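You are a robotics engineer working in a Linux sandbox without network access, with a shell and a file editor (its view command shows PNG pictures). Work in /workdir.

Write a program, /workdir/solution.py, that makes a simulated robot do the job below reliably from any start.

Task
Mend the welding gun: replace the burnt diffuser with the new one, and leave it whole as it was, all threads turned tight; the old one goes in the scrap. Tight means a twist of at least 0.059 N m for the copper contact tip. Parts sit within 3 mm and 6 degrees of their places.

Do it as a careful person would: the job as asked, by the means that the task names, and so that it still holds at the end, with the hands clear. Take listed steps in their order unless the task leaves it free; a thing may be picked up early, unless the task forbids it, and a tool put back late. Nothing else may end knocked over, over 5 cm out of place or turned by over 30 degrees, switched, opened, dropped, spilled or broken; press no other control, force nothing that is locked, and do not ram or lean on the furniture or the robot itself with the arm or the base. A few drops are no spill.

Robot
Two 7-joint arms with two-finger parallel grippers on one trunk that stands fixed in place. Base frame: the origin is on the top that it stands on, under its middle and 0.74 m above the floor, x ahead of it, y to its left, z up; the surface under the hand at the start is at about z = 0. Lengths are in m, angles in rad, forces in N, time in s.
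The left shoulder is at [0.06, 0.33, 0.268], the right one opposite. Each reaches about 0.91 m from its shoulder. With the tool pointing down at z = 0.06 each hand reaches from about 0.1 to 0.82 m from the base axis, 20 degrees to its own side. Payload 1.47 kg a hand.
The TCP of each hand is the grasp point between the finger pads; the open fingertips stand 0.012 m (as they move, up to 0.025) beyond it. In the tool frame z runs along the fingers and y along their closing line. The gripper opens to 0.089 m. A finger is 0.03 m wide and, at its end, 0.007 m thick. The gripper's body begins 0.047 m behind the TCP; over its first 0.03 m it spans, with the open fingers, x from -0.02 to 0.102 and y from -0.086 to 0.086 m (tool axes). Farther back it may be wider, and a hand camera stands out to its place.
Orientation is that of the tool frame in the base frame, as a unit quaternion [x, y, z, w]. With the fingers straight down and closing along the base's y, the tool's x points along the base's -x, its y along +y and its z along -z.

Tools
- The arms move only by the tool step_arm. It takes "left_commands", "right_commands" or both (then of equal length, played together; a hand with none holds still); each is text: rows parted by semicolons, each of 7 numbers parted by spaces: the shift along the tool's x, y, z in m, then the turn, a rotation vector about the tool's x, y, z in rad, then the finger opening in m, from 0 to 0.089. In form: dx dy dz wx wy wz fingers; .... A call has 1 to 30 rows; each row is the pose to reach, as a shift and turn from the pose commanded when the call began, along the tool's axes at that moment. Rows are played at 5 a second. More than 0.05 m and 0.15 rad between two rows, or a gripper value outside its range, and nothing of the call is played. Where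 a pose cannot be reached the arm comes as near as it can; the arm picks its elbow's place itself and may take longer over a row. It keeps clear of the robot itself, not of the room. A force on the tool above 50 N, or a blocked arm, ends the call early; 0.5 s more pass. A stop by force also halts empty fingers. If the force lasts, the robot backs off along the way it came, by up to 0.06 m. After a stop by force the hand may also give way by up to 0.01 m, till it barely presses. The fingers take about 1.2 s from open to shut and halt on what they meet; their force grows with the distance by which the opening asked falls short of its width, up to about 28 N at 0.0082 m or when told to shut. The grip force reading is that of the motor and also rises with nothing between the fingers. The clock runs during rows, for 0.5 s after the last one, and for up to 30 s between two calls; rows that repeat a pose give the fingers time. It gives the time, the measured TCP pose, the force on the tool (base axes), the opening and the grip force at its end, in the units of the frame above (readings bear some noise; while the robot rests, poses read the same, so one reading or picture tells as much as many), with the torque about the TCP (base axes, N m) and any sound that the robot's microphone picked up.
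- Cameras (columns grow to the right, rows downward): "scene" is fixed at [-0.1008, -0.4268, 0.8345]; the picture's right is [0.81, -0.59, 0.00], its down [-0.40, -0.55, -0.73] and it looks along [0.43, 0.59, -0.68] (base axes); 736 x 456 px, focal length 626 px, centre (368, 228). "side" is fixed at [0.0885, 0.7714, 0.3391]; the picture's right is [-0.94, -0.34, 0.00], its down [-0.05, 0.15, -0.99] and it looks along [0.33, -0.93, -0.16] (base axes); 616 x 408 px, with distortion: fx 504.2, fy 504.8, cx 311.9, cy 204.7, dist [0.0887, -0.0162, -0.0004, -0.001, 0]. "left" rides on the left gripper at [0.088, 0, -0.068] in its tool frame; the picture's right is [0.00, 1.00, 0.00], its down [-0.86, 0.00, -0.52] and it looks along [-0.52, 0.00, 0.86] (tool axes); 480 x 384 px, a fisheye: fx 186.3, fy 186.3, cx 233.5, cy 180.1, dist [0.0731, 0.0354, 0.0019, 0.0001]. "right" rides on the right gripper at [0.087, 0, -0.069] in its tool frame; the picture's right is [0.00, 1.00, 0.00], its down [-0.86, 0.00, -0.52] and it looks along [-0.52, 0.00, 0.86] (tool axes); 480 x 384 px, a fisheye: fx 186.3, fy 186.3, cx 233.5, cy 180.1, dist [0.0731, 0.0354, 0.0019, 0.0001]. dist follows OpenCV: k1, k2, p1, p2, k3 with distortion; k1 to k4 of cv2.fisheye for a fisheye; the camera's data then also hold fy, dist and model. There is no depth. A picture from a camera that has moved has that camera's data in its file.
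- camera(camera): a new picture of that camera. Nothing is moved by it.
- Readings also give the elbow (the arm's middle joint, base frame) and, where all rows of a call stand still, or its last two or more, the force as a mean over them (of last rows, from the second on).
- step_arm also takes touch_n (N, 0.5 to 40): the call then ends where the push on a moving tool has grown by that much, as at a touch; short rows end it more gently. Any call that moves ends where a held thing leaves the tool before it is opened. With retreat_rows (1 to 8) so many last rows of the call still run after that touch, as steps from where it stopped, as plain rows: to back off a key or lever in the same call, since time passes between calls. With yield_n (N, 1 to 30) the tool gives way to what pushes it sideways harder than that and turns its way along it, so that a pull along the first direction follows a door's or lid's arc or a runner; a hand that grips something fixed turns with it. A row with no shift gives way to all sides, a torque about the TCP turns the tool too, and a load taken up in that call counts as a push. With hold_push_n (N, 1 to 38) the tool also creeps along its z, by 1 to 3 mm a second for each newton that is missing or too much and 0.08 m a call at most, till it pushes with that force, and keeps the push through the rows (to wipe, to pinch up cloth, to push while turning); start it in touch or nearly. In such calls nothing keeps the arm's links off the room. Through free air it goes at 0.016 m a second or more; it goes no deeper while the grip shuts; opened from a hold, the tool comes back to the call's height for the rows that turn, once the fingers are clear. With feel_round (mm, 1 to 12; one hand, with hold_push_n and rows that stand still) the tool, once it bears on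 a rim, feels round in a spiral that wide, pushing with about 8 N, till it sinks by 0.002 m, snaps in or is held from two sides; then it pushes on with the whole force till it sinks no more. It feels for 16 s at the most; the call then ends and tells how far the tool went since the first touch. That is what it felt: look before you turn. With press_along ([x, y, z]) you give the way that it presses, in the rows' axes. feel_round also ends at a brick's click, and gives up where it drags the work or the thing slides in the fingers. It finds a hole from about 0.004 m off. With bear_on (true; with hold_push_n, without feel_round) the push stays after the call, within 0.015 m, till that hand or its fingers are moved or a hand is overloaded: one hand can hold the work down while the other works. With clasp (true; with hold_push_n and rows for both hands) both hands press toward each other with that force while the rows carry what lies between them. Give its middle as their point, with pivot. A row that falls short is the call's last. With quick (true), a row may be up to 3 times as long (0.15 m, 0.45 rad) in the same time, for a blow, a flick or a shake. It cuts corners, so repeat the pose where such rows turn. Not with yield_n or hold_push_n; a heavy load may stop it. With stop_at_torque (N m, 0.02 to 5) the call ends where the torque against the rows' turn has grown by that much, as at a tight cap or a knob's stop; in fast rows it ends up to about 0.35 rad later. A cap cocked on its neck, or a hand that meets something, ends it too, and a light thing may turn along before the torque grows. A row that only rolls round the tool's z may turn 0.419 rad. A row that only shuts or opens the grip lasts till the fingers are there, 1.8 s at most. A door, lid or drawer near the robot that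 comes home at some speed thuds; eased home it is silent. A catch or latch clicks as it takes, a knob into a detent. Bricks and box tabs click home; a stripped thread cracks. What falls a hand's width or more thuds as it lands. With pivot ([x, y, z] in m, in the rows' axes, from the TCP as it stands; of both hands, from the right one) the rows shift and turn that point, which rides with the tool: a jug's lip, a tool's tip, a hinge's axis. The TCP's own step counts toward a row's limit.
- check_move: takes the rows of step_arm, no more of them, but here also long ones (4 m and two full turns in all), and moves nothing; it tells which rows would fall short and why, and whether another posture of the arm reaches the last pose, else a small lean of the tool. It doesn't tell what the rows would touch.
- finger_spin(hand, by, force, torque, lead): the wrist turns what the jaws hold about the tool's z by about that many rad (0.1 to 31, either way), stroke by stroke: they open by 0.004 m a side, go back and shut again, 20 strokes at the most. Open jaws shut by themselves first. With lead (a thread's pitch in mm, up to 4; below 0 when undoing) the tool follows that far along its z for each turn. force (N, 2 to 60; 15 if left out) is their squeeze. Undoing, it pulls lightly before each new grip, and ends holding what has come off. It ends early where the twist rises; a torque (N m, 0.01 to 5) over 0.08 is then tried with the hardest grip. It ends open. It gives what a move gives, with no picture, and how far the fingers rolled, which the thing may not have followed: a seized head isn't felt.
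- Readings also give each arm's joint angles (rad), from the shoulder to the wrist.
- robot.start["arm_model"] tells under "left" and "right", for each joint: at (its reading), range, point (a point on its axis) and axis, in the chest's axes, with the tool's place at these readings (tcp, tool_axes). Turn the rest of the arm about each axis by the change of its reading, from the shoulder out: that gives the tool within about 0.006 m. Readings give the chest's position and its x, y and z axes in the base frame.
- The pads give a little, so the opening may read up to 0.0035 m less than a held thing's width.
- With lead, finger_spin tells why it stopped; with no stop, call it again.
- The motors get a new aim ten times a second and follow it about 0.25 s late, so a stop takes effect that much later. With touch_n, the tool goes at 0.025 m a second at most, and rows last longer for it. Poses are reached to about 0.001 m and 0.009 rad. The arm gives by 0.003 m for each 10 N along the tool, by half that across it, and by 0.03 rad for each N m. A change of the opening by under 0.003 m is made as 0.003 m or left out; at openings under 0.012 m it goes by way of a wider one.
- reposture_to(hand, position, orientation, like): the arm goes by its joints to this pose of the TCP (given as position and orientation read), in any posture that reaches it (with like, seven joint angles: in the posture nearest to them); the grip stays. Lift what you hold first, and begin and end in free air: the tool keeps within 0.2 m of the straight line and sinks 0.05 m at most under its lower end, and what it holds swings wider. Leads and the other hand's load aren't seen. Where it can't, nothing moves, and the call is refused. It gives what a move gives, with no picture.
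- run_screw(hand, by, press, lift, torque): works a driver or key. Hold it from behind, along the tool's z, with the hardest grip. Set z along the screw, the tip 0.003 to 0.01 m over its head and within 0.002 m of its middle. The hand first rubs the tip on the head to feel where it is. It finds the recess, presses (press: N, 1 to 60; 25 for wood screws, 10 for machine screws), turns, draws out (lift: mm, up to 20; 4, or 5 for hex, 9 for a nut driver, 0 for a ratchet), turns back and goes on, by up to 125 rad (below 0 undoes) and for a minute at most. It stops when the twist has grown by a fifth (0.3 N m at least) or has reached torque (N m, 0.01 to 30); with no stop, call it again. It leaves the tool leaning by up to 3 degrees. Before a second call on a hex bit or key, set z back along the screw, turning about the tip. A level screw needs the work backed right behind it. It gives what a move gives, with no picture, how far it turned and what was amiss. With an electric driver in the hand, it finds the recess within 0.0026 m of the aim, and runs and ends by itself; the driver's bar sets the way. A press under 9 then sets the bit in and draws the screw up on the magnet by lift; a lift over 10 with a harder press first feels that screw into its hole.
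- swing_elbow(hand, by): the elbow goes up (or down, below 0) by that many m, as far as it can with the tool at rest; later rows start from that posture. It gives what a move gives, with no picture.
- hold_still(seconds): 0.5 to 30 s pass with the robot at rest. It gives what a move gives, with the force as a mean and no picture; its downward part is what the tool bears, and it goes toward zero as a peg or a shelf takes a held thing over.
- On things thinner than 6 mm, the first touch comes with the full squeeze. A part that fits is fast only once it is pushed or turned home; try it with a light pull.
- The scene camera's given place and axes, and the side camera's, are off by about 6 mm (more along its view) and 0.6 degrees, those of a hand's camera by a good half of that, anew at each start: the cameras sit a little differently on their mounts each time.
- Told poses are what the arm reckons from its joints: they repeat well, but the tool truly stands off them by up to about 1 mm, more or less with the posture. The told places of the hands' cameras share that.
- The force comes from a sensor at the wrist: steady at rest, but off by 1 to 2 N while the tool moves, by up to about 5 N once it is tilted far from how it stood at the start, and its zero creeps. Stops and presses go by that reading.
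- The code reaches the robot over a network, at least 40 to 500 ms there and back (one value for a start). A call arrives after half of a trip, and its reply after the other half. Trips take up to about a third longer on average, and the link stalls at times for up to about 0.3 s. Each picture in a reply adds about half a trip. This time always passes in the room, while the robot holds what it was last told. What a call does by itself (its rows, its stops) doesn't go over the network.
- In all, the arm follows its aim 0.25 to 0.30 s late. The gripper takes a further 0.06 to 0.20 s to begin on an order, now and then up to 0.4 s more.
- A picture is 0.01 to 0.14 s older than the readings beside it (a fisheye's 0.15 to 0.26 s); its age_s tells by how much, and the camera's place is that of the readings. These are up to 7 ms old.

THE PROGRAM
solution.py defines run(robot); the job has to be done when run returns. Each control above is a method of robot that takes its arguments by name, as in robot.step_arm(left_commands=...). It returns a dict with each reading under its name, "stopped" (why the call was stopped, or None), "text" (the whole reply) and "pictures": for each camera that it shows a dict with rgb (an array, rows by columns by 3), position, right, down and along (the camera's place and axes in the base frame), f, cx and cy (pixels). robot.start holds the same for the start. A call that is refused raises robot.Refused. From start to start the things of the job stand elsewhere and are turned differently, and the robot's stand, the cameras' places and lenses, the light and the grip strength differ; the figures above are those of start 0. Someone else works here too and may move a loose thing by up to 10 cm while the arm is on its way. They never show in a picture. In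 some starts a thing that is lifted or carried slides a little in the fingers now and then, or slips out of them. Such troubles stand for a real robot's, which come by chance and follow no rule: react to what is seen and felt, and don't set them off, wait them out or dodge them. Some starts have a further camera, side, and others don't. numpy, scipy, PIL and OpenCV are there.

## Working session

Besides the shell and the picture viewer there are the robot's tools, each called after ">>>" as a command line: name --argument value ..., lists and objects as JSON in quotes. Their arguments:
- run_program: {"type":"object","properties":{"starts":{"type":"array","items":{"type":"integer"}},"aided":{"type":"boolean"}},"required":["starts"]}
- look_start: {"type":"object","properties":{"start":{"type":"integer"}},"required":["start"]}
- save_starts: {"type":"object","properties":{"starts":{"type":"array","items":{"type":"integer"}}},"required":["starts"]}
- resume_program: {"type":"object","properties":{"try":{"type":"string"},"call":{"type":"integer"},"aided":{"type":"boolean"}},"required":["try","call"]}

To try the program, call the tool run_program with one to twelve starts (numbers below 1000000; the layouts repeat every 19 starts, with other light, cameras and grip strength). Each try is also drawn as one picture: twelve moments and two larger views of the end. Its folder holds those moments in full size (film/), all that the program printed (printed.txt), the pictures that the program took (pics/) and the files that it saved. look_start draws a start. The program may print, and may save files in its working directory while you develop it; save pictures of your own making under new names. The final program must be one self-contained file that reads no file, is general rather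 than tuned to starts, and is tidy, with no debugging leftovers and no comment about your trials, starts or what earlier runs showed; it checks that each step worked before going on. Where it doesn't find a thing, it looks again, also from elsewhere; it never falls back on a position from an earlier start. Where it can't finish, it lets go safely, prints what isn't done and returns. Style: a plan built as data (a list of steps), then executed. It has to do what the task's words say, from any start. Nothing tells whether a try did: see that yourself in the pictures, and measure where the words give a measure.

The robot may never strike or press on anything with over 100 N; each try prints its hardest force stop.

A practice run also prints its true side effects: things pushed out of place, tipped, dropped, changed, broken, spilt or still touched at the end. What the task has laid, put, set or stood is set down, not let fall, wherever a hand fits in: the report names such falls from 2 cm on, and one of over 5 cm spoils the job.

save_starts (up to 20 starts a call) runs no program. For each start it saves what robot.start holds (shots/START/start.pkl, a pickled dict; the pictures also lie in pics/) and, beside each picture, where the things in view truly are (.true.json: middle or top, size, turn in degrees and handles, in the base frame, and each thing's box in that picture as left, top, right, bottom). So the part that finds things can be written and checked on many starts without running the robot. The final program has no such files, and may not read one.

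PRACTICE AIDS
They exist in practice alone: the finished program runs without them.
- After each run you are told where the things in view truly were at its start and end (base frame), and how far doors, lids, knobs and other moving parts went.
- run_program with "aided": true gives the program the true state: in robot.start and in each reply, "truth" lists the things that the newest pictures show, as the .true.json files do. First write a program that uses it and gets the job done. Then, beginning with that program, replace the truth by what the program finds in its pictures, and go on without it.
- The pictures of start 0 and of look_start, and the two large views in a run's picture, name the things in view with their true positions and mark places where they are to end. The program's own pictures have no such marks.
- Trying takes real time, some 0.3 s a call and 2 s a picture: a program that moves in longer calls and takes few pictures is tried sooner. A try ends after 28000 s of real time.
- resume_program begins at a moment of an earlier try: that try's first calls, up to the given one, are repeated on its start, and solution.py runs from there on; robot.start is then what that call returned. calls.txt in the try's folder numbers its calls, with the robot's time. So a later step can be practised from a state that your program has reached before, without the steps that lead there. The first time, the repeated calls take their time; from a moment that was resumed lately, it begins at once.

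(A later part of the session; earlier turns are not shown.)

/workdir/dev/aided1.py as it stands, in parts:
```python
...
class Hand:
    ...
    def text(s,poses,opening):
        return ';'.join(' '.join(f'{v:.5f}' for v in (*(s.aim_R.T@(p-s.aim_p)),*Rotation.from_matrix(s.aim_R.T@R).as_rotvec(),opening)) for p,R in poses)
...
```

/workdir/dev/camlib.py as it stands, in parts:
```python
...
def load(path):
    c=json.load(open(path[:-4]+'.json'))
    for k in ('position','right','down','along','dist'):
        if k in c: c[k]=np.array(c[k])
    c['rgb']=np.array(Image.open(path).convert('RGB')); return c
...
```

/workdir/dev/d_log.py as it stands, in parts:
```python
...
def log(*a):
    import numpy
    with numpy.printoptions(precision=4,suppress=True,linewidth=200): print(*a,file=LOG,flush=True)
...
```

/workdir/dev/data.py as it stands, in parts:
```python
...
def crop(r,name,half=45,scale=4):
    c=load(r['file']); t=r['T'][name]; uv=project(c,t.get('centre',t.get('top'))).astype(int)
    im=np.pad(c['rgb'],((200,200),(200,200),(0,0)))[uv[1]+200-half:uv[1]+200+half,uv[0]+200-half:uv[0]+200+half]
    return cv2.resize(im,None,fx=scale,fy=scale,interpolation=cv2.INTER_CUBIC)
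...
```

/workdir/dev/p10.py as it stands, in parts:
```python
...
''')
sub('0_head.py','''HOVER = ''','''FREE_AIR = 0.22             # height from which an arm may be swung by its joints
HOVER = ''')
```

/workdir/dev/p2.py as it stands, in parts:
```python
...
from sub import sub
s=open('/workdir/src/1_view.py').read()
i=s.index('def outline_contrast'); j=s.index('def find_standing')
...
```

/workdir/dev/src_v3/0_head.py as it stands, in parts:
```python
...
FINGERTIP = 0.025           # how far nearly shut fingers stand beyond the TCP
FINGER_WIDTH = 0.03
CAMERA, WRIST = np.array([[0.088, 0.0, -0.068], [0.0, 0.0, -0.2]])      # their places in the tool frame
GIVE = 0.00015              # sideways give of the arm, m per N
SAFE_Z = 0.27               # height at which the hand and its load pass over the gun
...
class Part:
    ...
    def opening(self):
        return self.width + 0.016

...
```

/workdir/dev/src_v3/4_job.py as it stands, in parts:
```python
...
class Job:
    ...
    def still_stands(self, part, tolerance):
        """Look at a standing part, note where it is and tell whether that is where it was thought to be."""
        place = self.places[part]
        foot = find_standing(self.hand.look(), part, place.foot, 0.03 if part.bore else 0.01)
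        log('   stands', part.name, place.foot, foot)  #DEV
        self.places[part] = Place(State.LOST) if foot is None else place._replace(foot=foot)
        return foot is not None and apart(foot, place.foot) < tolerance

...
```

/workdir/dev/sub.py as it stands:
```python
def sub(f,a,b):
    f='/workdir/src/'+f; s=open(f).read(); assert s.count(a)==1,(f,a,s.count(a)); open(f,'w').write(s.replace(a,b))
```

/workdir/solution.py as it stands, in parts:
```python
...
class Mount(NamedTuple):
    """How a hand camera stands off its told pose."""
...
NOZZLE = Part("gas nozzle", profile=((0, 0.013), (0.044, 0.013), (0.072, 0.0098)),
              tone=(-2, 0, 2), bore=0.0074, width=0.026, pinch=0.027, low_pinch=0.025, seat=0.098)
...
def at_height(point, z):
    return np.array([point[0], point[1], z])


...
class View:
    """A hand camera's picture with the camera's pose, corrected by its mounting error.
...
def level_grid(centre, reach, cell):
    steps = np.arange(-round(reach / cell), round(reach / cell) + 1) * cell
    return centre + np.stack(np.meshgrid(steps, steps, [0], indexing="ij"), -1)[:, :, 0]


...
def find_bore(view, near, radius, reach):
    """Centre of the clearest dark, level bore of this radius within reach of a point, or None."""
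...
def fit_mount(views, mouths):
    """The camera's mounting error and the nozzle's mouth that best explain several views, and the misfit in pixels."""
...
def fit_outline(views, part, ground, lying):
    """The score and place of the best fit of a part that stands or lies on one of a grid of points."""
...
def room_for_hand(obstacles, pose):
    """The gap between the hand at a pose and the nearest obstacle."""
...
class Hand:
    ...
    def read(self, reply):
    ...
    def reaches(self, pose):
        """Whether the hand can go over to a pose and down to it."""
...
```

View /workdir/view/s107_last.png

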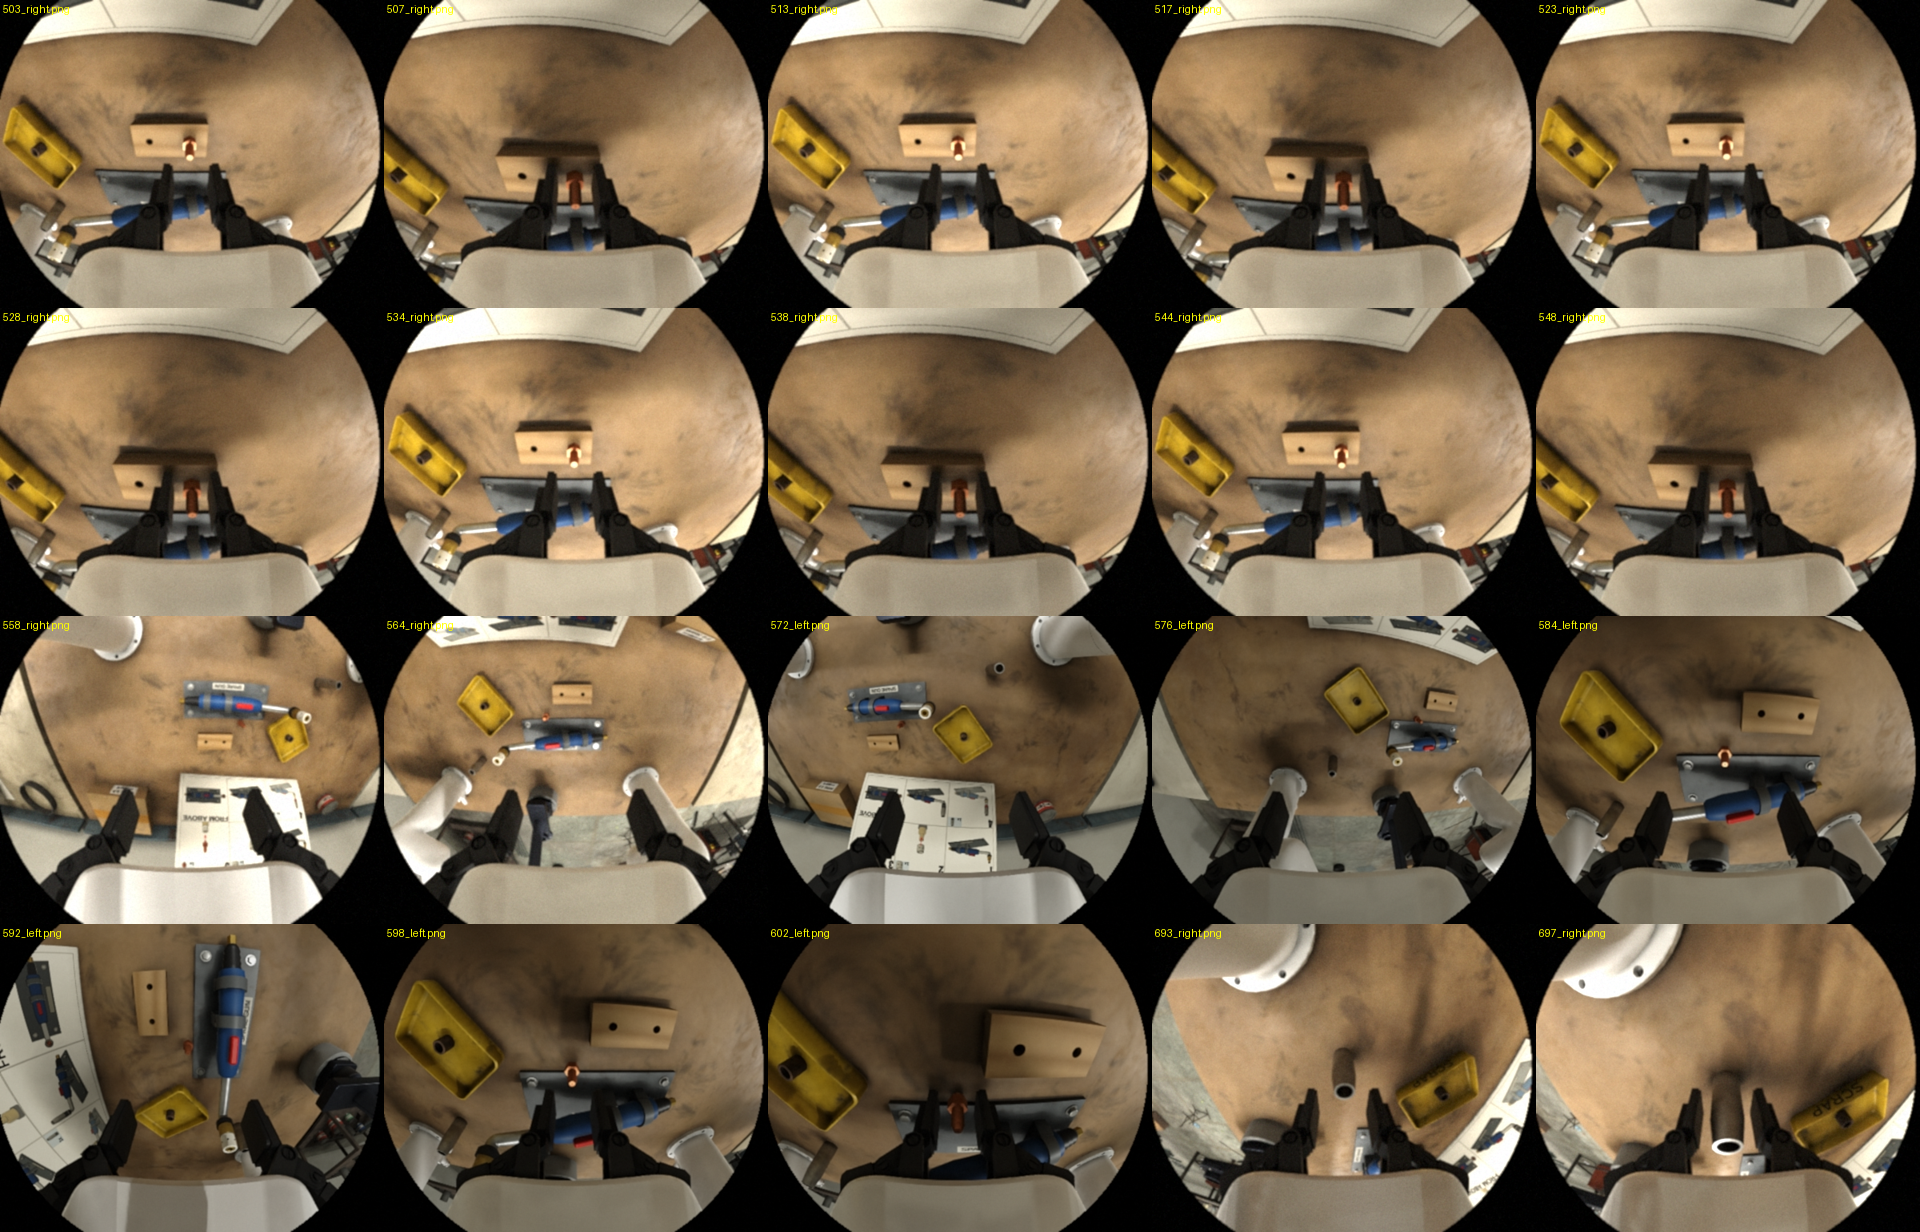

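```bash
cd /workdir && sed -n 395,412p runs/045_start107/calls.txt; sed -n 493,512p runs/045_start107/calls.txt; ls runs/045_start107/pics/*.png | sed 's/.*\///' | sort -n | tr '\n' ' '; ls dev; cat runs/045_start107/pics/503_right.json
```

```text
395 539.6 s step_arm
396 540.9 s step_arm
397 543.5 s step_arm
398 545.1 s step_arm
399 546.5 s step_arm
400 548.1 s step_arm
401 548.2 s check_move
402 550.1 s step_arm
403 551.9 s step_arm
404 552.8 s step_arm
405 552.9 s camera
406 553.8 s step_arm
407 556.9 s step_arm
408 557.7 s step_arm
409 557.8 s camera
410 560.1 s step_arm
411 560.3 s check_move
412 561.1 s step_arm
493 648.3 s step_arm
494 649.1 s step_arm
495 649.2 s camera
496 650.1 s step_arm
497 653.2 s step_arm
498 654.0 s step_arm
499 654.1 s camera
500 655.0 s step_arm
501 656.7 s step_arm
502 658.2 s step_arm
503 660.0 s step_arm
504 663.3 s step_arm
505 664.8 s step_arm
506 667.6 s step_arm
507 668.4 s step_arm
508 668.5 s camera
509 669.4 s step_arm
510 671.1 s reposture_to
511 675.8 s step_arm
512 677.4 s step_arm
000_left.png 000_right.png 000_scene.png 000_side.png 005_right.png 010_right.png 020_left.png 025_left.png 034_left.png 040_left.png 047_left.png 054_left.png 060_left.png 066_left.png 108_right.png 116_right.png 123_right.png 130_right.png 135_right.png 141_right.png 171_right.png 176_right.png 183_left.png 187_left.png 208_right.png 223_right.png 260_right.png 315_right.png 321_right.png 331_right.png 346_right.png 355_right.png 388_right.png 392_right.png 405_right.png 411_right.png 415_right.png 451_right.png 455_right.png 461_right.png 466_right.png 472_right.png 476_right.png 482_right.png 486_right.png 492_right.png 497_right.png 503_right.png 507_right.png 513_right.png 517_right.png 523_right.png 528_right.png 534_right.png 538_right.png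 544_right.png 548_right.png 558_right.png 564_right.png 572_left.png 576_left.png 584_left.png 592_left.png 598_left.png 602_left.png 693_right.png 697_right.png a2.py
a28.py
aided1.py
b28.py
build.sh
c28.py
cache_58.pkl
cache_59.pkl
cache_60.pkl
cache_61.pkl
cache_62.pkl
cache_63.pkl
cache_64.pkl
cache_65.pkl
cache_66.pkl
cache_67.pkl
cache_68.pkl
cache_69.pkl
camlib.py
d28.py
d_log.py
data.py
e1.py
e10.py
e11.py
e12.py
e13.py
e14.py
e15.py
e2.py
e28.py
e3.py
e4.py
e5.py
e6.py
e7.py
e8.py
e9.py
f28.py
g28.py
geo.py
h28.py
i28.py
j1.py
lib0.py
mk.py
mont.py
p1.py
p10.py
p2.py
p3.py
p4.py
p5.py
p6.py
p7.py
p8.py
p9.py
p_find.py
p_hand.py
p_log.py
p_outline.py
p_parts.py
p_view.py
probe.py
slides.py
src_v1
src_v2
src_v3
sub.py
sumry.py
t1.py
t2.py
vt.py
vt2.py
x1.py
x2.py
x3.py
x4.py
x5.py
x6.py
{"position": [0.4139, -0.1233, 0.1697], "right": [0.0045, -1.0, 0.0014], "down": [-0.8572, -0.0031, 0.515], "along": [-0.515, -0.0035, -0.8572], "f": 186.3, "cx": 233.5, "cy": 180.1, "fy": 186.3, "dist": [0.0731, 0.0354, 0.0019, 0.0001], "model": "fisheye", "age_s": 0.199}
```

```bash
cd /workdir && cat > dev/r107.py <<'E'
import sys, json, glob, numpy as np
sys.path.insert(0,'/workdir')
import importlib.util
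from PIL import Image
spec=importlib.util.spec_from_file_location('S',sys.argv[1] if len(sys.argv)>1 else '/workdir/solution.py'); S=importlib.util.module_from_spec(spec); sys.modules['S']=S; spec.loader.exec_module(S)
d='runs/045_start107/pics/'
def pic(n):
    j=json.load(open(d+n+'.json')); j['rgb']=np.array(Image.open(d+n+'.png').convert('RGB'))
    for k in ('position','right','down','along'): j[k]=np.array(j[k])
    return j
first=S.View(pic('005_right'),S.Mount()); tint=first.tint
views=[S.View(pic(n+'_right'),S.Mount(),tint) for n in '108 116 123 130 135 141'.split()]
gun=np.array([.225,.05,0])
mouths=[S.find_bore(v,S.at_height(gun,S.NOZZLE.top),S.NOZZLE.bore,0.025) for v in views]
mount,axis,mis=S.fit_mount(views,mouths); print(mount,axis,mis)
mount=mount._replace(shift=gun-axis)
v=S.View(pic('223_right'),mount,tint)
hole=S.find_bore(v,np.array([.33,-.124,.018]),S.HOLE_RADIUS,0.014); print('hole',hole)
foot=hole-0.008*S.UP
for n in '260 451 455 461 466 472 476 482 486 492 497 503 507 513 517 523 528 534 538 544 548'.split():
    v=S.View(pic(n+'_right'),mount,tint)
    s,p=S.fit_outline([v],S.TIP,S.level_grid(foot,0.01,0.0015),lying=False)
    print(n, v.origin.round(4), round(s,2), ((p.foot-foot)*1000).round(1))
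E
python3 dev/r107.py
python3 - <<'E'
from PIL import Image, ImageDraw
ns='223 260 451 455 461 466 544 548'.split()
W=Image.new('RGB',(4*480,2*480))
for k,n in enumerate(ns):
    im=Image.open(f'/workdir/runs/045_start107/pics/{n}_right.png').convert('RGB').crop((180,140,300,260+0)).resize((480,480),Image.BICUBIC) if k in(0,1,2,4,6) else Image.open(f'/workdir/runs/045_start107/pics/{n}_right.png').convert('RGB').crop((180,170,300,290)).resize((480,480),Image.BICUBIC)
    ImageDraw.Draw(im).text((3,3),n,fill='yellow'); W.paste(im,((k%4)*480,(k//4)*480))
W.save('/workdir/view/s107_tip.png')
E
```

```text
Mount(offset=array([-0.00330208, -0.00107645, -0.00020158]), turn=array([-8.56639202e-05,  1.61971530e-03,  1.79487495e-03]), shift=array([0., 0., 0.])) [0.22425178 0.05045513 0.        ] 0.23019383263287813
hole NoneTraceback (most recent call last):
  File "/workdir/dev/r107.py", line 19, in <module>
    foot=hole-0.008*S.UP
         ~~~~^~~~~~~~~~~
TypeError: unsupported operand type(s) for -: 'NoneType' and 'float'
```

View /workdir/view/s107_tip.png

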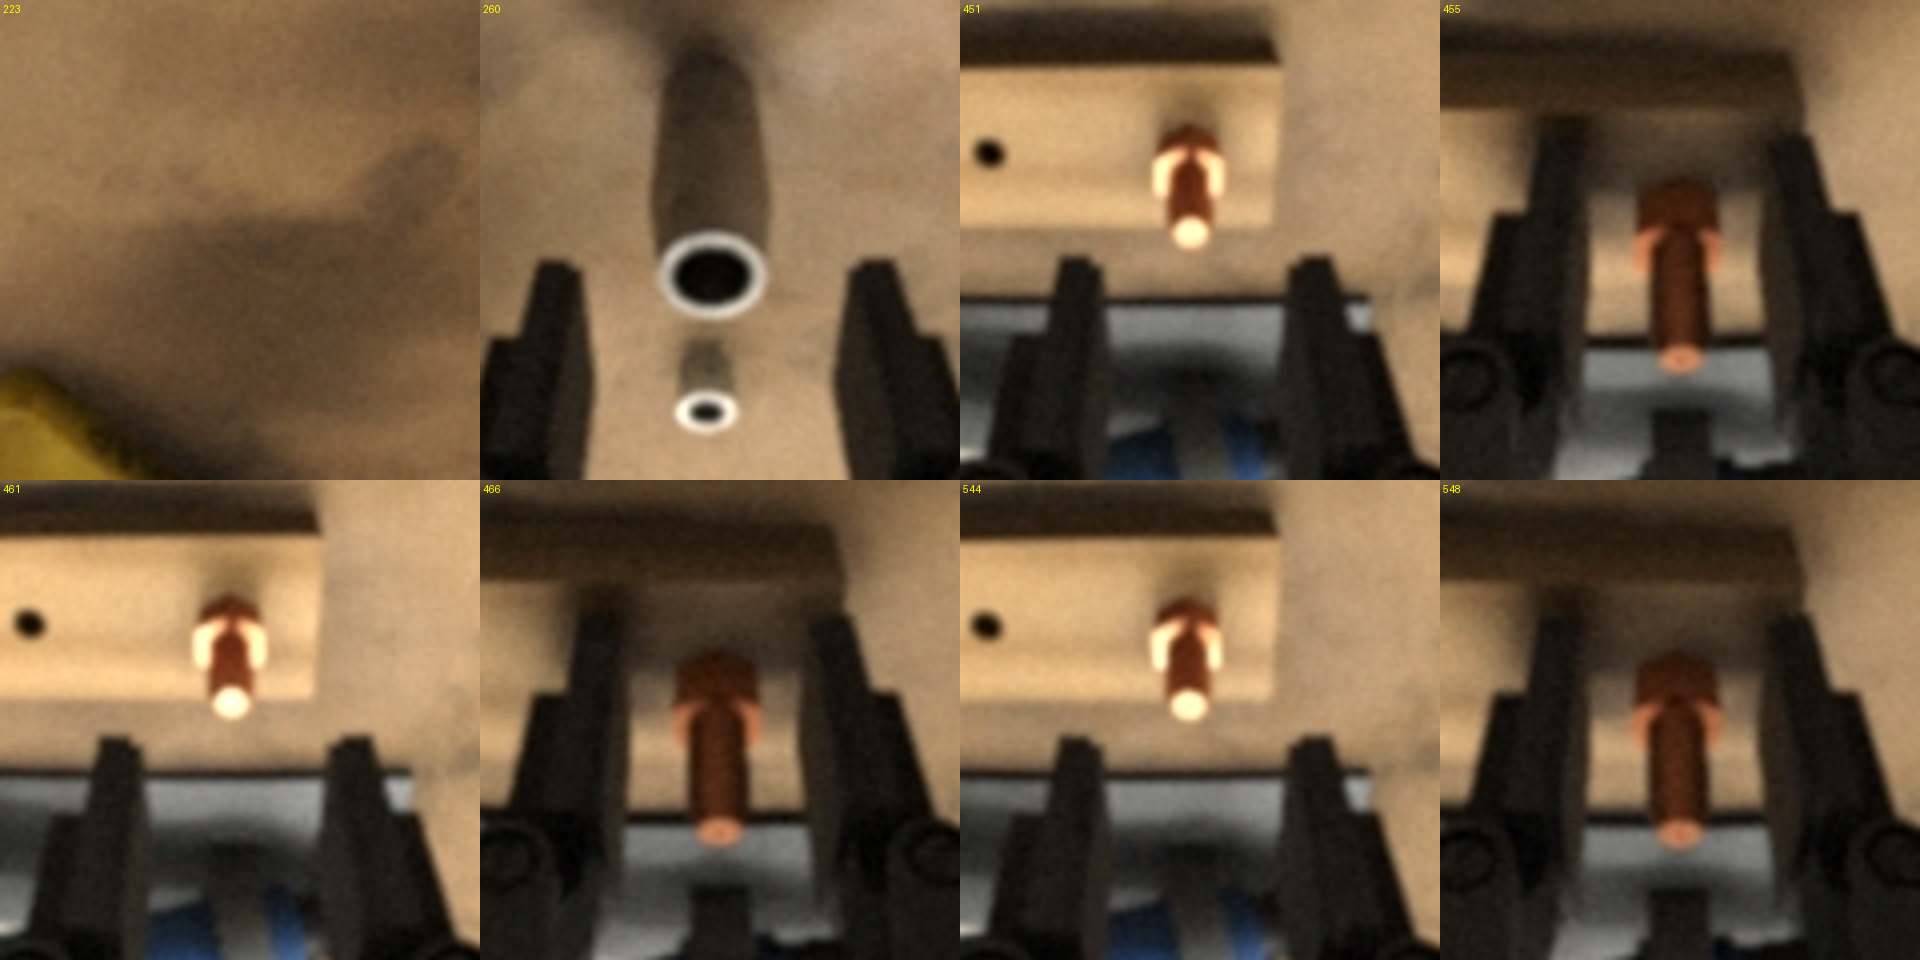

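```bash
cd /workdir && sed -i "s/pic('223_right')/pic('321_right')/; s/'260 451/'331 451/" dev/r107.py && python3 dev/r107.py
```

```text
Mount(offset=array([-0.00330208, -0.00107645, -0.00020158]), turn=array([-8.56639202e-05,  1.61971530e-03,  1.79487495e-03]), shift=array([0., 0., 0.])) [0.22425178 0.05045513 0.        ] 0.23019383263287813
hole [ 0.33015 -0.12415  0.018  ]
331 [ 0.2831 -0.0496  0.1689] 0.97 [0.  0.2 0. ]
451 [ 0.4173 -0.1203  0.1691] 0.91 [3.4 0.5 0. ]
455 [ 0.4211 -0.1198  0.1139] 0.99 [-1.6  0.2  0. ]
461 [ 0.415  -0.1211  0.1698] 0.91 [3.2 0.2 0. ]
466 [ 0.4197 -0.1203  0.1141] 0.99 [-1.2  0.5  0. ]
472 [ 0.4161 -0.1211  0.1685] 0.91 [3.5 0.2 0. ]
476 [ 0.4206 -0.1202  0.1136] 0.99 [-1.1  0.2  0. ]
482 [ 0.4156 -0.1217  0.1689] 0.91 [3.5 0.3 0. ]
486 [ 0.421  -0.1204  0.1145] 0.99 [-1.3  0.2  0. ]
492 [ 0.4155 -0.1209  0.1687] 0.92 [3.5 0.5 0. ]
497 [ 0.4205 -0.1198  0.1141] 0.99 [-1.4  0.4  0. ]
503 [ 0.4157 -0.1204  0.1693] 0.91 [3.5 0.4 0. ]
507 [ 0.4199 -0.1209  0.1145] 0.99 [-1.6  0.2  0. ]
513 [ 0.4153 -0.1203  0.1689] 0.91 [3.7 0.5 0. ]
517 [ 0.4206 -0.1202  0.1139] 0.99 [-1.5  0.2  0. ]
523 [ 0.4145 -0.1202  0.1692] 0.91 [3.5 0.5 0. ]
528 [ 0.4202 -0.1205  0.1136] 0.99 [-1.4  0.4  0. ]
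534 [ 0.4149 -0.1211  0.1692] 0.9 [3.7 0.3 0. ]
538 [ 0.4203 -0.1206  0.1144] 0.99 [-1.3  0.2  0. ]
544 [ 0.4158 -0.121   0.1687] 0.91 [3.  0.4 0. ]
548 [ 0.4196 -0.1195  0.1141] 0.99 [-1.4  0.4  0. ]
```

```bash
cd /workdir && for d in runs/045_start1*; do echo $d $(ls $d/pics/*.png | wc -l); done; grep -n "still_stands\|ever_sparser" -A2 src/4_job.py | head -70; tail -5 src/1_view.py | cat -A | cut -c1-80; head -4 src/2_bench.py; cat dev/sub.py
python3 - <<'E'
from PIL import Image, ImageDraw
import glob
fs=sorted(glob.glob('runs/045_start108/pics/*.png'), key=lambda f:int(f.split('/')[-1].split('_')[0]))
fs=[f for f in fs if not f.split('/')[-1].startswith('000')][16:]
print(len(fs))
W=Image.new('RGB',(6*320,((len(fs)+5)//6)*256))
for k,f in enumerate(fs):
    im=Image.open(f).convert('RGB').resize((320,256)); ImageDraw.Draw(im).text((3,3),f.split('/')[-1],fill='yellow'); W.paste(im,((k%6)*320,(k//6)*256))
W.save('view/s108.png')
E
```

```text
runs/045_start100 39
runs/045_start101 38
runs/045_start102 38
runs/045_start103 38
runs/045_start104 38
runs/045_start105 38
runs/045_start106 38
runs/045_start107 67
runs/045_start108 48
runs/045_start109 39
runs/045_start110 38
runs/045_start111 44
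40:        ever_sparser = np.unique(np.geomspace(1, len(ranked), 120).round().astype(int)) - 1
41:        pose = next((ranked[k] for k in ever_sparser if hand.reaches(ranked[k])), None)
42-        log('   pose', hand.side, len(ranked), pose and pose[:5], pose and room_for_hand(obstacles, pose))  #DEV
43-        return pose
--
194:    def still_stands(self, part, tolerance):
195-        """Look at a standing part, note where it is and tell whether that is where it was thought to be."""
196-        place = self.places[part]
--
249:        if not self.still_stands(part, 0.006):
250-            return False
251-        hand.move(self.places[part].foot + offset + HOVER * UP)
--
253:        if not self.still_stands(part, 0.004):
254-            return False
255-        hand.move(at_height(self.places[part].foot + offset, hand.aim[2]))
--
331:            self.still_stands(part, 0.01)
332-
333-    def set_down(self, part, pose):
        top = find_bore(view, near + part.length * UP, part.bore, reach)$
        return None if top is None else top - part.length * UP$
    score, place = fit_outline([view], part, level_grid(near, reach, 0.0015), ly
    return place.foot if score > CLEAR_OUTLINE else None$
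$
# ---------------------------------------------------------------------------------------------- the bench

def block(spot, size, along=0.0):
    """Points that fill a box standing on the bench, shifted along the spot's heading."""
def sub(f,a,b):
    f='/workdir/src/'+f; s=open(f).read(); assert s.count(a)==1,(f,a,s.count(a)); open(f,'w').write(s.replace(a,b))
28
```

View /workdir/view/s108.png

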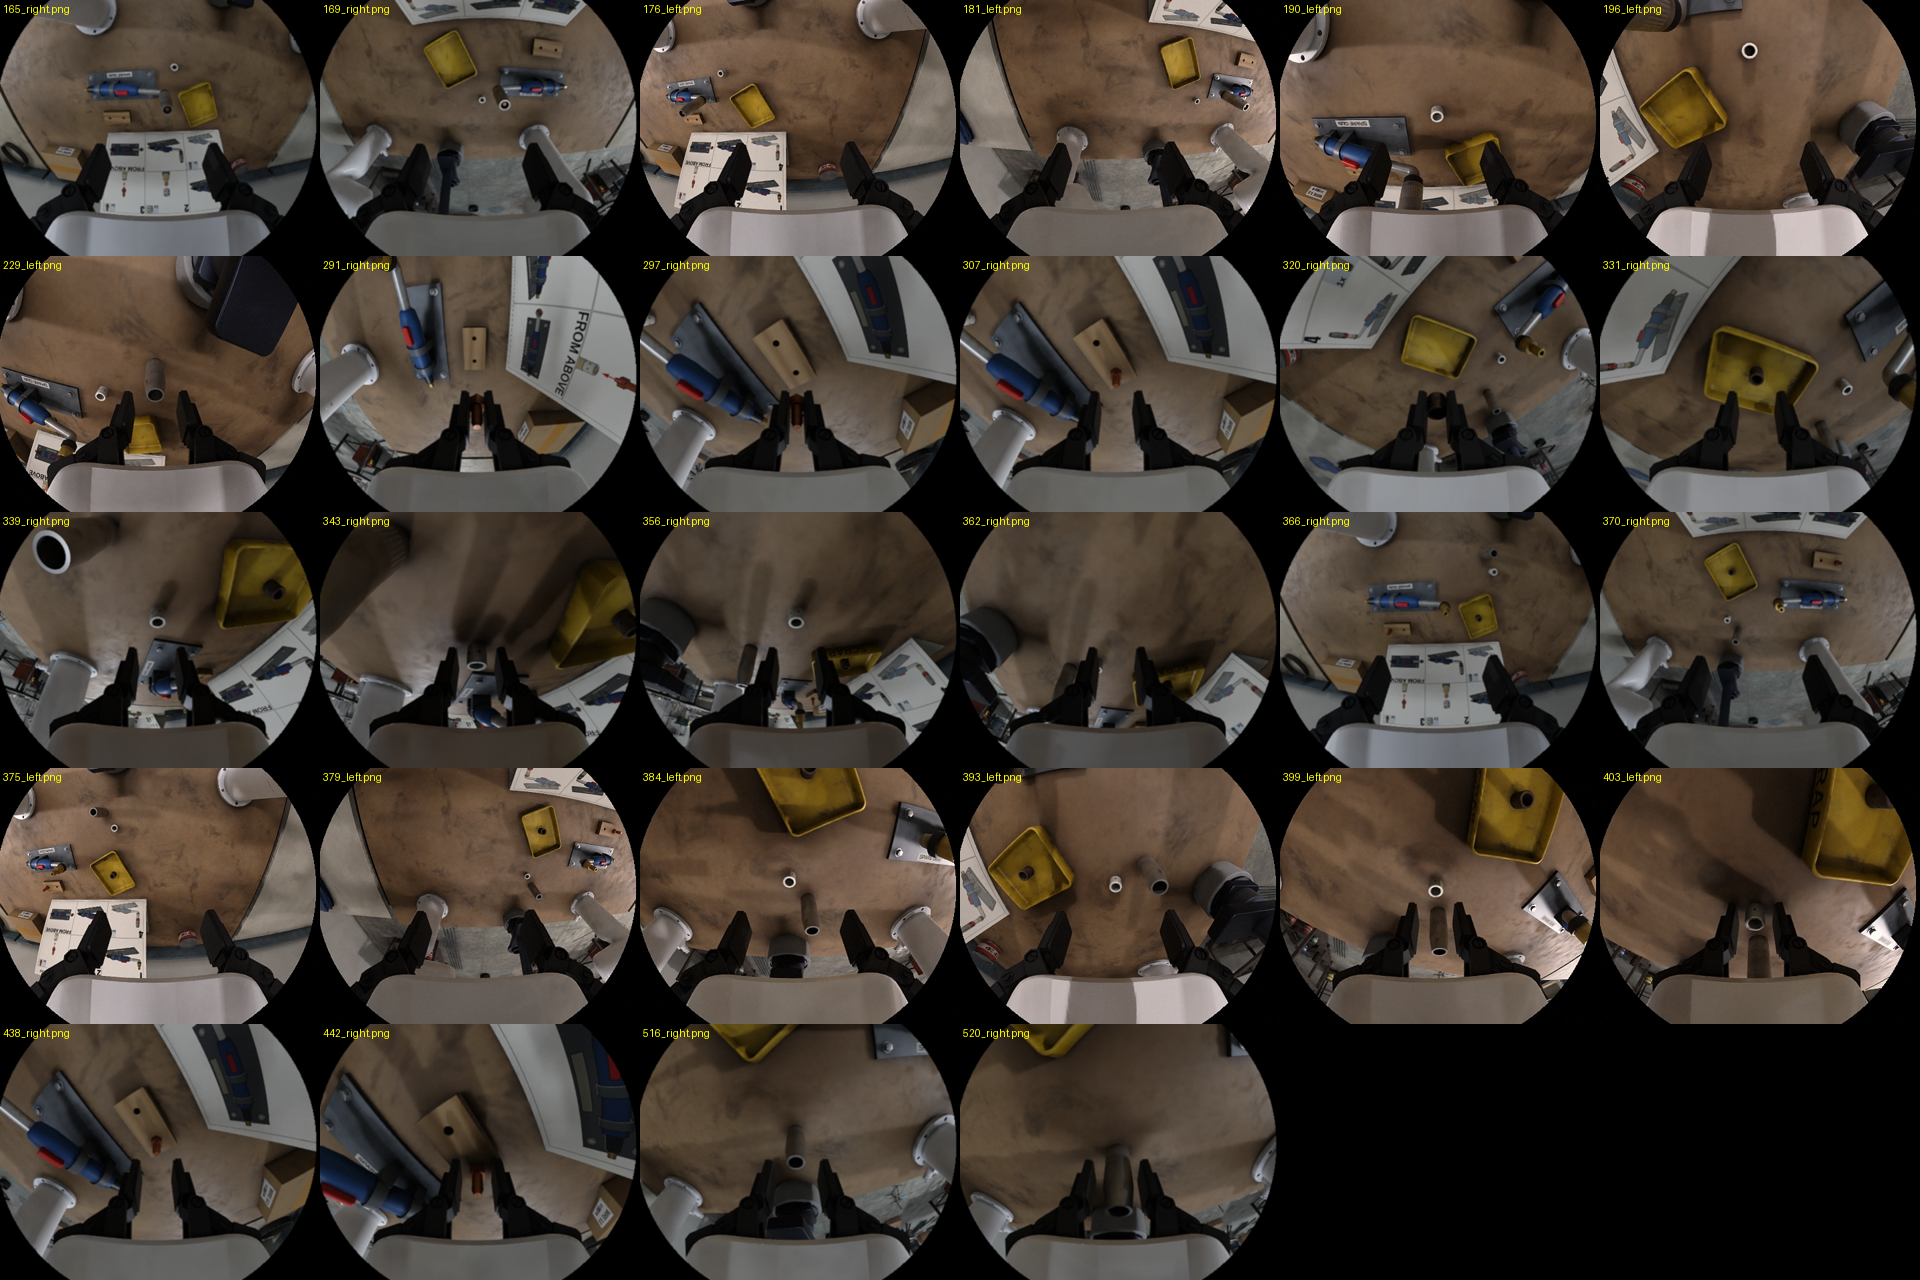

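```bash
cd /workdir && rm -rf dev/src_v4 && cp -r src dev/src_v4 && python3 - <<'E'
import sys; sys.path.insert(0,'/workdir/dev')
from sub import sub
sub('4_job.py',"""        pose = next((ranked[k] for k in ever_sparser if hand.reaches(ranked[k])), None)
        log('   pose', hand.side, len(ranked), pose and pose[:5], pose and room_for_hand(obstacles, pose))  #DEV
        return pose
""","""        return next((ranked[k] for k in ever_sparser if hand.reaches(ranked[k])), None)
""")
sub('4_job.py',"if not self.still_stands(part, 0.004):","if not self.still_stands(part, FINGER_GAP):")
sub('0_head.py',"FINGER_WIDTH = 0.03\n","FINGER_WIDTH = 0.03\nFINGER_GAP = 0.008          # between each finger and a part that is about to be taken\n")
sub('0_head.py',"return self.width + 0.016","return self.width + 2 * FINGER_GAP")
s=open('/workdir/src/1_view.py').read(); open('/workdir/src/1_view.py','w').write(s+'\n')
E
bash dev/build.sh final && diff runs/045_start107/solution.py solution.py; awk 'length>120' solution.py | wc -l
```

```text
1350 solution.py
25a26
> FINGER_GAP = 0.008          # between each finger and a part that is about to be taken
126c127
<         return self.width + 0.016
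---
>         return self.width + 2 * FINGER_GAP
443a445
> 
836,837c838
<         pose = next((ranked[k] for k in ever_sparser if hand.reaches(ranked[k])), None)
<         return pose
---
>         return next((ranked[k] for k in ever_sparser if hand.reaches(ranked[k])), None)
1040c1041
<         if not self.still_stands(part, 0.004):
---
>         if not self.still_stands(part, FINGER_GAP):
0
```

>>> run_program --starts '[107,112,113,114,115,116,117,118,119,120,121,122]'

```text
start 107: the program ran to its end; ended at 810 s after 540 calls; force stops 0; side effects: none; picture: runs/046_start107/film.png
truly, at the start (base frame, m): new diffuser middle [0.05, 0.18, 0.01], turned -100.0 degrees; copper contact tip middle [0.225, 0.05, 0.146], turned -90.0 degrees; gas nozzle middle [0.225, 0.05, 0.134], turned -90.0 degrees; scrap top [0.312, 0.12, 0.004], turned -143.0 degrees; tip rest middle [0.33, -0.1, 0.009], turned -90.0 degrees; leaflet middle [0.554, 0.007, 0.133], turned -95.0 degrees; scrap tray middle [0.312, 0.12, 0.013], turned -143.0 degrees
truly, at the end (base frame, m): new diffuser middle [0.226, 0.05, 0.124], turned -161.0 degrees; gas nozzle middle [0.226, 0.05, 0.135], turned -59.0 degrees; scrap top [0.312, 0.12, 0.004], turned -143.0 degrees; welding wire carton middle [0.59, -0.41, 0.03], turned -94.0 degrees; tip dip tin middle [0.61, 0.45, 0.028], turned -78.0 degrees
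The gun is mended.

start 112: the program ran to its end; ended at 709 s after 464 calls; force stops 0; side effects: none; picture: runs/046_start112/film.png
truly, at the start (base frame, m): new diffuser middle [0.352, -0.073, 0.01], turned 40.0 degrees; copper contact tip middle [0.225, 0.0, 0.146], turned -90.0 degrees; gas nozzle middle [0.225, 0.0, 0.134], turned -90.0 degrees; scrap top [0.278, 0.092, 0.004], turned -85.0 degrees; leaflet middle [0.526, -0.109, 0.133], turned -101.0 degrees; scrap tray middle [0.278, 0.092, 0.013], turned -85.0 degrees; tip rest middle [0.33, -0.15, 0.009], turned -90.0 degrees
truly, at the end (base frame, m): new diffuser middle [0.225, 0.0, 0.124], turned -49.0 degrees; gas nozzle middle [0.225, 0.0, 0.134], turned -67.0 degrees; burnt diffuser middle [0.278, 0.093, 0.014], turned 60.0 degrees; scrap top [0.278, 0.092, 0.004], turned -85.0 degrees; welding wire carton middle [0.59, -0.46, 0.03], turned -94.0 degrees; tip dip tin middle [0.61, 0.4, 0.028], turned -78.0 degrees; tip rest middle [0.33, -0.149, 0.009], turned -90.0 degrees
The gun is mended.

start 113: the program ran to its end; ended at 850 s after 472 calls; force stops 0; side effects: none; picture: runs/046_start113/film.png
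truly, at the start (base frame, m): new diffuser middle [0.125, 0.059, 0.01], turned -134.0 degrees; copper contact tip middle [0.275, 0.05, 0.146], turned -90.0 degrees; gas nozzle middle [0.275, 0.05, 0.134], turned -90.0 degrees; scrap top [0.331, 0.144, 0.004], turned 102.0 degrees; leaflet middle [0.608, -0.008, 0.133], turned -102.0 degrees; tip rest middle [0.38, -0.1, 0.009], turned -90.0 degrees; scrap tray middle [0.331, 0.144, 0.013], turned 102.0 degrees
truly, at the end (base frame, m): new diffuser middle [0.275, 0.05, 0.124], turned 122.0 degrees; gas nozzle middle [0.275, 0.05, 0.134], turned -58.0 degrees; burnt diffuser middle [0.333, 0.143, 0.014], turned 15.0 degrees; scrap top [0.331, 0.144, 0.004], turned 102.0 degrees; scrap tray middle [0.331, 0.144, 0.013], turned 102.0 degrees
The gun is mended.

start 114: the program ran to its end; ended at 853 s after 462 calls; force stops 0; side effects: none; picture: runs/046_start114/film.png
truly, at the start (base frame, m): new diffuser middle [0.379, 0.004, 0.01], turned 100.0 degrees; copper contact tip middle [0.275, 0.05, 0.146], turned -90.0 degrees; gas nozzle middle [0.275, 0.05, 0.134], turned -90.0 degrees; scrap top [0.194, 0.104, 0.004], turned 170.0 degrees; leaflet middle [0.547, 0.015, 0.133], turned -91.0 degrees; tip rest middle [0.38, -0.1, 0.009], turned -90.0 degrees
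truly, at the end (base frame, m): new diffuser middle [0.275, 0.05, 0.124], turned 84.0 degrees; gas nozzle middle [0.275, 0.05, 0.134], turned -67.0 degrees; burnt diffuser middle [0.194, 0.103, 0.014], turned -60.0 degrees; scrap top [0.194, 0.104, 0.004], turned 170.0 degrees
The gun is mended.

start 115: the program ran to its end; ended at 725 s after 465 calls; force stops 0; side effects: none; picture: runs/046_start115/film.png
truly, at the start (base frame, m): new diffuser middle [0.086, -0.052, 0.01], turned 109.0 degrees; copper contact tip middle [0.225, 0.0, 0.146], turned -90.0 degrees; gas nozzle middle [0.225, 0.0, 0.134], turned -90.0 degrees; scrap top [0.11, 0.102, 0.004], turned -88.0 degrees; tip rest middle [0.33, -0.15, 0.009], turned -90.0 degrees; leaflet middle [0.526, -0.012, 0.133], turned -84.0 degrees; scrap tray middle [0.11, 0.102, 0.013], turned -88.0 degrees
truly, at the end (base frame, m): new diffuser middle [0.225, 0.001, 0.124], turned 94.0 degrees; gas nozzle middle [0.225, 0.0, 0.134], turned -84.0 degrees; burnt diffuser middle [0.11, 0.101, 0.014], turned -75.0 degrees; scrap top [0.11, 0.102, 0.004], turned -88.0 degrees; welding wire carton middle [0.59, -0.46, 0.03], turned -94.0 degrees; tip dip tin middle [0.61, 0.4, 0.028], turned -78.0 degrees; tip rest middle [0.33, -0.15, 0.009], turned -90.0 degrees
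The gun is mended.

start 116: the program ran to its end; ended at 793 s after 474 calls; force stops 0; side effects: none; picture: runs/046_start116/film.png
truly, at the start (base frame, m): new diffuser middle [0.091, 0.117, 0.01], turned -92.0 degrees; copper contact tip middle [0.275, 0.0, 0.146], turned -90.0 degrees; gas nozzle middle [0.275, 0.0, 0.134], turned -90.0 degrees; scrap top [0.315, 0.167, 0.004], turned 89.0 degrees; leaflet middle [0.568, -0.077, 0.133], turned -102.0 degrees; tip rest middle [0.38, -0.15, 0.009], turned -90.0 degrees; scrap tray middle [0.315, 0.167, 0.013], turned 89.0 degrees
truly, at the end (base frame, m): new diffuser middle [0.275, -0.001, 0.124], turned -153.0 degrees; copper contact tip middle [0.275, 0.0, 0.146], turned -18.0 degrees; gas nozzle middle [0.275, 0.0, 0.134], turned -164.0 degrees; burnt diffuser middle [0.317, 0.168, 0.014], turned -45.0 degrees; scrap top [0.315, 0.167, 0.004], turned 89.0 degrees; scrap tray middle [0.315, 0.167, 0.013], turned 89.0 degrees; tip rest middle [0.38, -0.15, 0.009], turned -90.0 degrees
The gun is mended.

start 117: the program ran to its end; ended at 913 s after 516 calls; force stops 0; side effects: none; picture: runs/046_start117/film.png
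truly, at the start (base frame, m): new diffuser middle [0.227, 0.043, 0.01], turned -142.0 degrees; copper contact tip middle [0.175, -0.05, 0.146], turned -90.0 degrees; gas nozzle middle [0.175, -0.05, 0.134], turned -90.0 degrees; scrap top [0.185, 0.2, 0.004], turned -90.0 degrees; leaflet middle [0.486, -0.051, 0.133], turned -97.0 degrees
truly, at the end (base frame, m): new diffuser middle [0.175, -0.05, 0.124], turned 72.0 degrees; copper contact tip middle [0.175, -0.05, 0.146], turned 84.0 degrees; gas nozzle middle [0.175, -0.05, 0.134], turned -47.0 degrees; scrap top [0.185, 0.2, 0.004], turned -90.0 degrees; welding wire carton middle [0.54, -0.51, 0.03], turned -94.0 degrees; tip dip tin middle [0.56, 0.35, 0.028], turned -78.0 degrees; tip rest middle [0.28, -0.2, 0.009], turned -90.0 degrees; scrap tray middle [0.185, 0.2, 0.013], turned -90.0 degrees
While trying to lift the burnt diffuser off and put it in the scrap: the tip rest is not to be seen.
The gun is mended.

start 118: the program ran to its end; ended at 793 s after 469 calls; force stops 0; side effects: none; picture: runs/046_start118/film.png
truly, at the start (base frame, m): new diffuser middle [0.351, -0.089, 0.01], turned -155.0 degrees; gas nozzle middle [0.275, -0.05, 0.134], turned -90.0 degrees; scrap top [0.236, 0.117, 0.004], turned 151.0 degrees; tip rest middle [0.38, -0.2, 0.009], turned -90.0 degrees; leaflet middle [0.576, -0.048, 0.133], turned -93.0 degrees
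truly, at the end (base frame, m): new diffuser middle [0.275, -0.05, 0.124], turned 144.0 degrees; copper contact tip middle [0.275, -0.05, 0.146], turned -135.0 degrees; gas nozzle middle [0.275, -0.05, 0.134], turned -39.0 degrees; burnt diffuser middle [0.239, 0.117, 0.014], turned 0.0 degrees; scrap top [0.236, 0.117, 0.004], turned 151.0 degrees; tip rest middle [0.38, -0.2, 0.009], turned -90.0 degrees
The gun is mended.

start 119: the program ran to its end; ended at 1020 s after 585 calls; force stops 0; side effects: none; picture: runs/046_start119/film.png
truly, at the start (base frame, m): new diffuser middle [0.146, -0.022, 0.01], turned -135.0 degrees; copper contact tip middle [0.175, -0.1, 0.146], turned -90.0 degrees; gas nozzle middle [0.175, -0.1, 0.134], turned -90.0 degrees; scrap top [0.263, -0.073, 0.004], turned -44.0 degrees; leaflet middle [0.52, -0.133, 0.133], turned -87.0 degrees; welding wire carton middle [0.54, -0.56, 0.03], turned -94.0 degrees; scrap tray middle [0.263, -0.073, 0.013], turned -44.0 degrees
truly, at the end (base frame, m): new diffuser middle [0.175, -0.1, 0.124], turned 142.0 degrees; copper contact tip middle [0.175, -0.1, 0.146], turned -141.0 degrees; gas nozzle middle [0.175, -0.1, 0.134], turned -48.0 degrees; burnt diffuser middle [0.264, -0.068, 0.014], turned -3.0 degrees; scrap top [0.263, -0.073, 0.004], turned -44.0 degrees; tip rest middle [0.28, -0.249, 0.009], turned -90.0 degrees; welding wire carton middle [0.54, -0.56, 0.03], turned -94.0 degrees; tip dip tin middle [0.56, 0.3, 0.028], turned -78.0 degrees; leaflet middle [0.52, -0.133, 0.133], turned -87.0 degrees
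While trying to lift the burnt diffuser off and put it in the scrap: the scrap tray is not where it was.
While trying to screw the contact tip in tight: the contact tip does not go in.
While trying to screw the contact tip in tight: the contact tip slipped out of the fingers.
The gun is mended.

start 120: the program ran to its end; ended at 855 s after 474 calls; force stops 0; side effects: none; picture: runs/046_start120/film.png
truly, at the start (base frame, m): new diffuser middle [0.421, -0.037, 0.01], turned -26.0 degrees; copper contact tip middle [0.275, -0.05, 0.146], turned -90.0 degrees; gas nozzle middle [0.275, -0.05, 0.134], turned -90.0 degrees; scrap top [0.218, 0.147, 0.004], turned 173.0 degrees; tip rest middle [0.38, -0.2, 0.009], turned -90.0 degrees; leaflet middle [0.573, -0.038, 0.133], turned -97.0 degrees; scrap tray middle [0.218, 0.147, 0.013], turned 173.0 degrees
truly, at the end (base frame, m): new diffuser middle [0.275, -0.05, 0.124], turned -146.0 degrees; gas nozzle middle [0.275, -0.05, 0.134], turned -92.0 degrees; burnt diffuser middle [0.223, 0.148, 0.014], turned 30.0 degrees; scrap top [0.218, 0.147, 0.004], turned 173.0 degrees; tip rest middle [0.38, -0.2, 0.009], turned -90.0 degrees
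The gun is mended.

start 121: the program ran to its end; ended at 753 s after 473 calls; force stops 0; side effects: none; picture: runs/046_start121/film.png
truly, at the start (base frame, m): new diffuser middle [0.162, -0.053, 0.01], turned 119.0 degrees; copper contact tip middle [0.225, -0.1, 0.146], turned -90.0 degrees; gas nozzle middle [0.225, -0.1, 0.134], turned -90.0 degrees; scrap top [0.284, 0.053, 0.004], turned 100.0 degrees; leaflet middle [0.506, -0.032, 0.133], turned -91.0 degrees; welding wire carton middle [0.59, -0.56, 0.03], turned -94.0 degrees; scrap tray middle [0.284, 0.053, 0.013], turned 100.0 degrees; tip rest middle [0.33, -0.25, 0.009], turned -90.0 degrees; tip dip tin middle [0.61, 0.3, 0.028], turned -78.0 degrees
truly, at the end (base frame, m): new diffuser middle [0.225, -0.1, 0.124], turned 60.0 degrees; copper contact tip middle [0.225, -0.1, 0.146], turned -78.0 degrees; gas nozzle middle [0.225, -0.1, 0.134], turned -104.0 degrees; burnt diffuser middle [0.287, 0.053, 0.014], turned -46.0 degrees; scrap top [0.284, 0.053, 0.004], turned 100.0 degrees; tip rest middle [0.329, -0.25, 0.009], turned -91.0 degrees; welding wire carton middle [0.59, -0.56, 0.03], turned -94.0 degrees
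The gun is mended.

start 122: the program ran to its end; ended at 731 s after 481 calls; force stops 0; side effects: none; picture: runs/046_start122/film.png
truly, at the start (base frame, m): new diffuser middle [0.306, 0.154, 0.01], turned -134.0 degrees; copper contact tip middle [0.225, 0.0, 0.146], turned -90.0 degrees; gas nozzle middle [0.225, 0.0, 0.134], turned -90.0 degrees; scrap top [0.212, 0.108, 0.004], turned -89.0 degrees; leaflet middle [0.524, -0.104, 0.133], turned -84.0 degrees; tip rest middle [0.33, -0.15, 0.009], turned -90.0 degrees
truly, at the end (base frame, m): new diffuser middle [0.226, 0.0, 0.124], turned 61.0 degrees; gas nozzle middle [0.225, 0.0, 0.134], turned -58.0 degrees; burnt diffuser middle [0.209, 0.11, 0.014], turned -60.0 degrees; scrap top [0.212, 0.108, 0.004], turned -89.0 degrees; welding wire carton middle [0.59, -0.46, 0.03], turned -94.0 degrees; tip dip tin middle [0.61, 0.4, 0.028], turned -78.0 degrees; tip rest middle [0.33, -0.15, 0.009], turned -90.0 degrees
The gun is mended.
```

```bash
cd /workdir && cat > dev/sheet.py <<'E'
import sys, glob
from PIL import Image, ImageDraw
run, lo, hi, out = sys.argv[1], int(sys.argv[2]), int(sys.argv[3]), sys.argv[4]
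num=lambda f:int(f.split('/')[-1].split('_')[0])
fs=[f for f in sorted(glob.glob(f'/workdir/runs/{run}/pics/*.png'), key=num) if lo<=num(f)<=hi]
c=6 if len(fs)>20 else 5 if len(fs)>12 else 4
w=1920//c; h=w*4//5
W=Image.new('RGB',(c*w,((len(fs)+c-1)//c)*h))
for k,f in enumerate(fs):
    im=Image.open(f).convert('RGB').resize((w,h)); ImageDraw.Draw(im).text((3,3),f.split('/')[-1],fill='yellow'); W.paste(im,((k%c)*w,(k//c)*h))
W.save('/workdir/view/'+out); print(len(fs))
E
python3 dev/sheet.py 046_start117 280 700 s117.png; python3 dev/sheet.py 046_start119 280 700 s119.png; tail -32 runs/046_start107/calls.txt
```

```text
17
17
509 763.1 s step_arm
510 764.1 s step_arm
511 765.9 s step_arm
512 767.4 s step_arm
513 769.2 s step_arm
514 770.5 s step_arm
515 771.8 s step_arm
516 776.8 s step_arm
517 777.9 s step_arm
518 778.9 s step_arm
519 779.9 s step_arm
520 780.9 s step_arm
521 782.0 s step_arm
522 783.0 s step_arm
523 784.1 s step_arm
524 785.1 s step_arm
525 786.3 s step_arm
526 787.4 s step_arm
527 788.4 s step_arm
528 789.5 s step_arm
529 790.5 s step_arm
530 791.5 s step_arm
531 793.0 s step_arm
532 794.0 s step_arm
533 795.0 s step_arm
534 795.9 s step_arm
535 796.7 s step_arm
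536 801.9 s step_arm
537 802.7 s step_arm
538 804.5 s reposture_to
539 805.8 s step_arm
540 810.0 s step_arm
```

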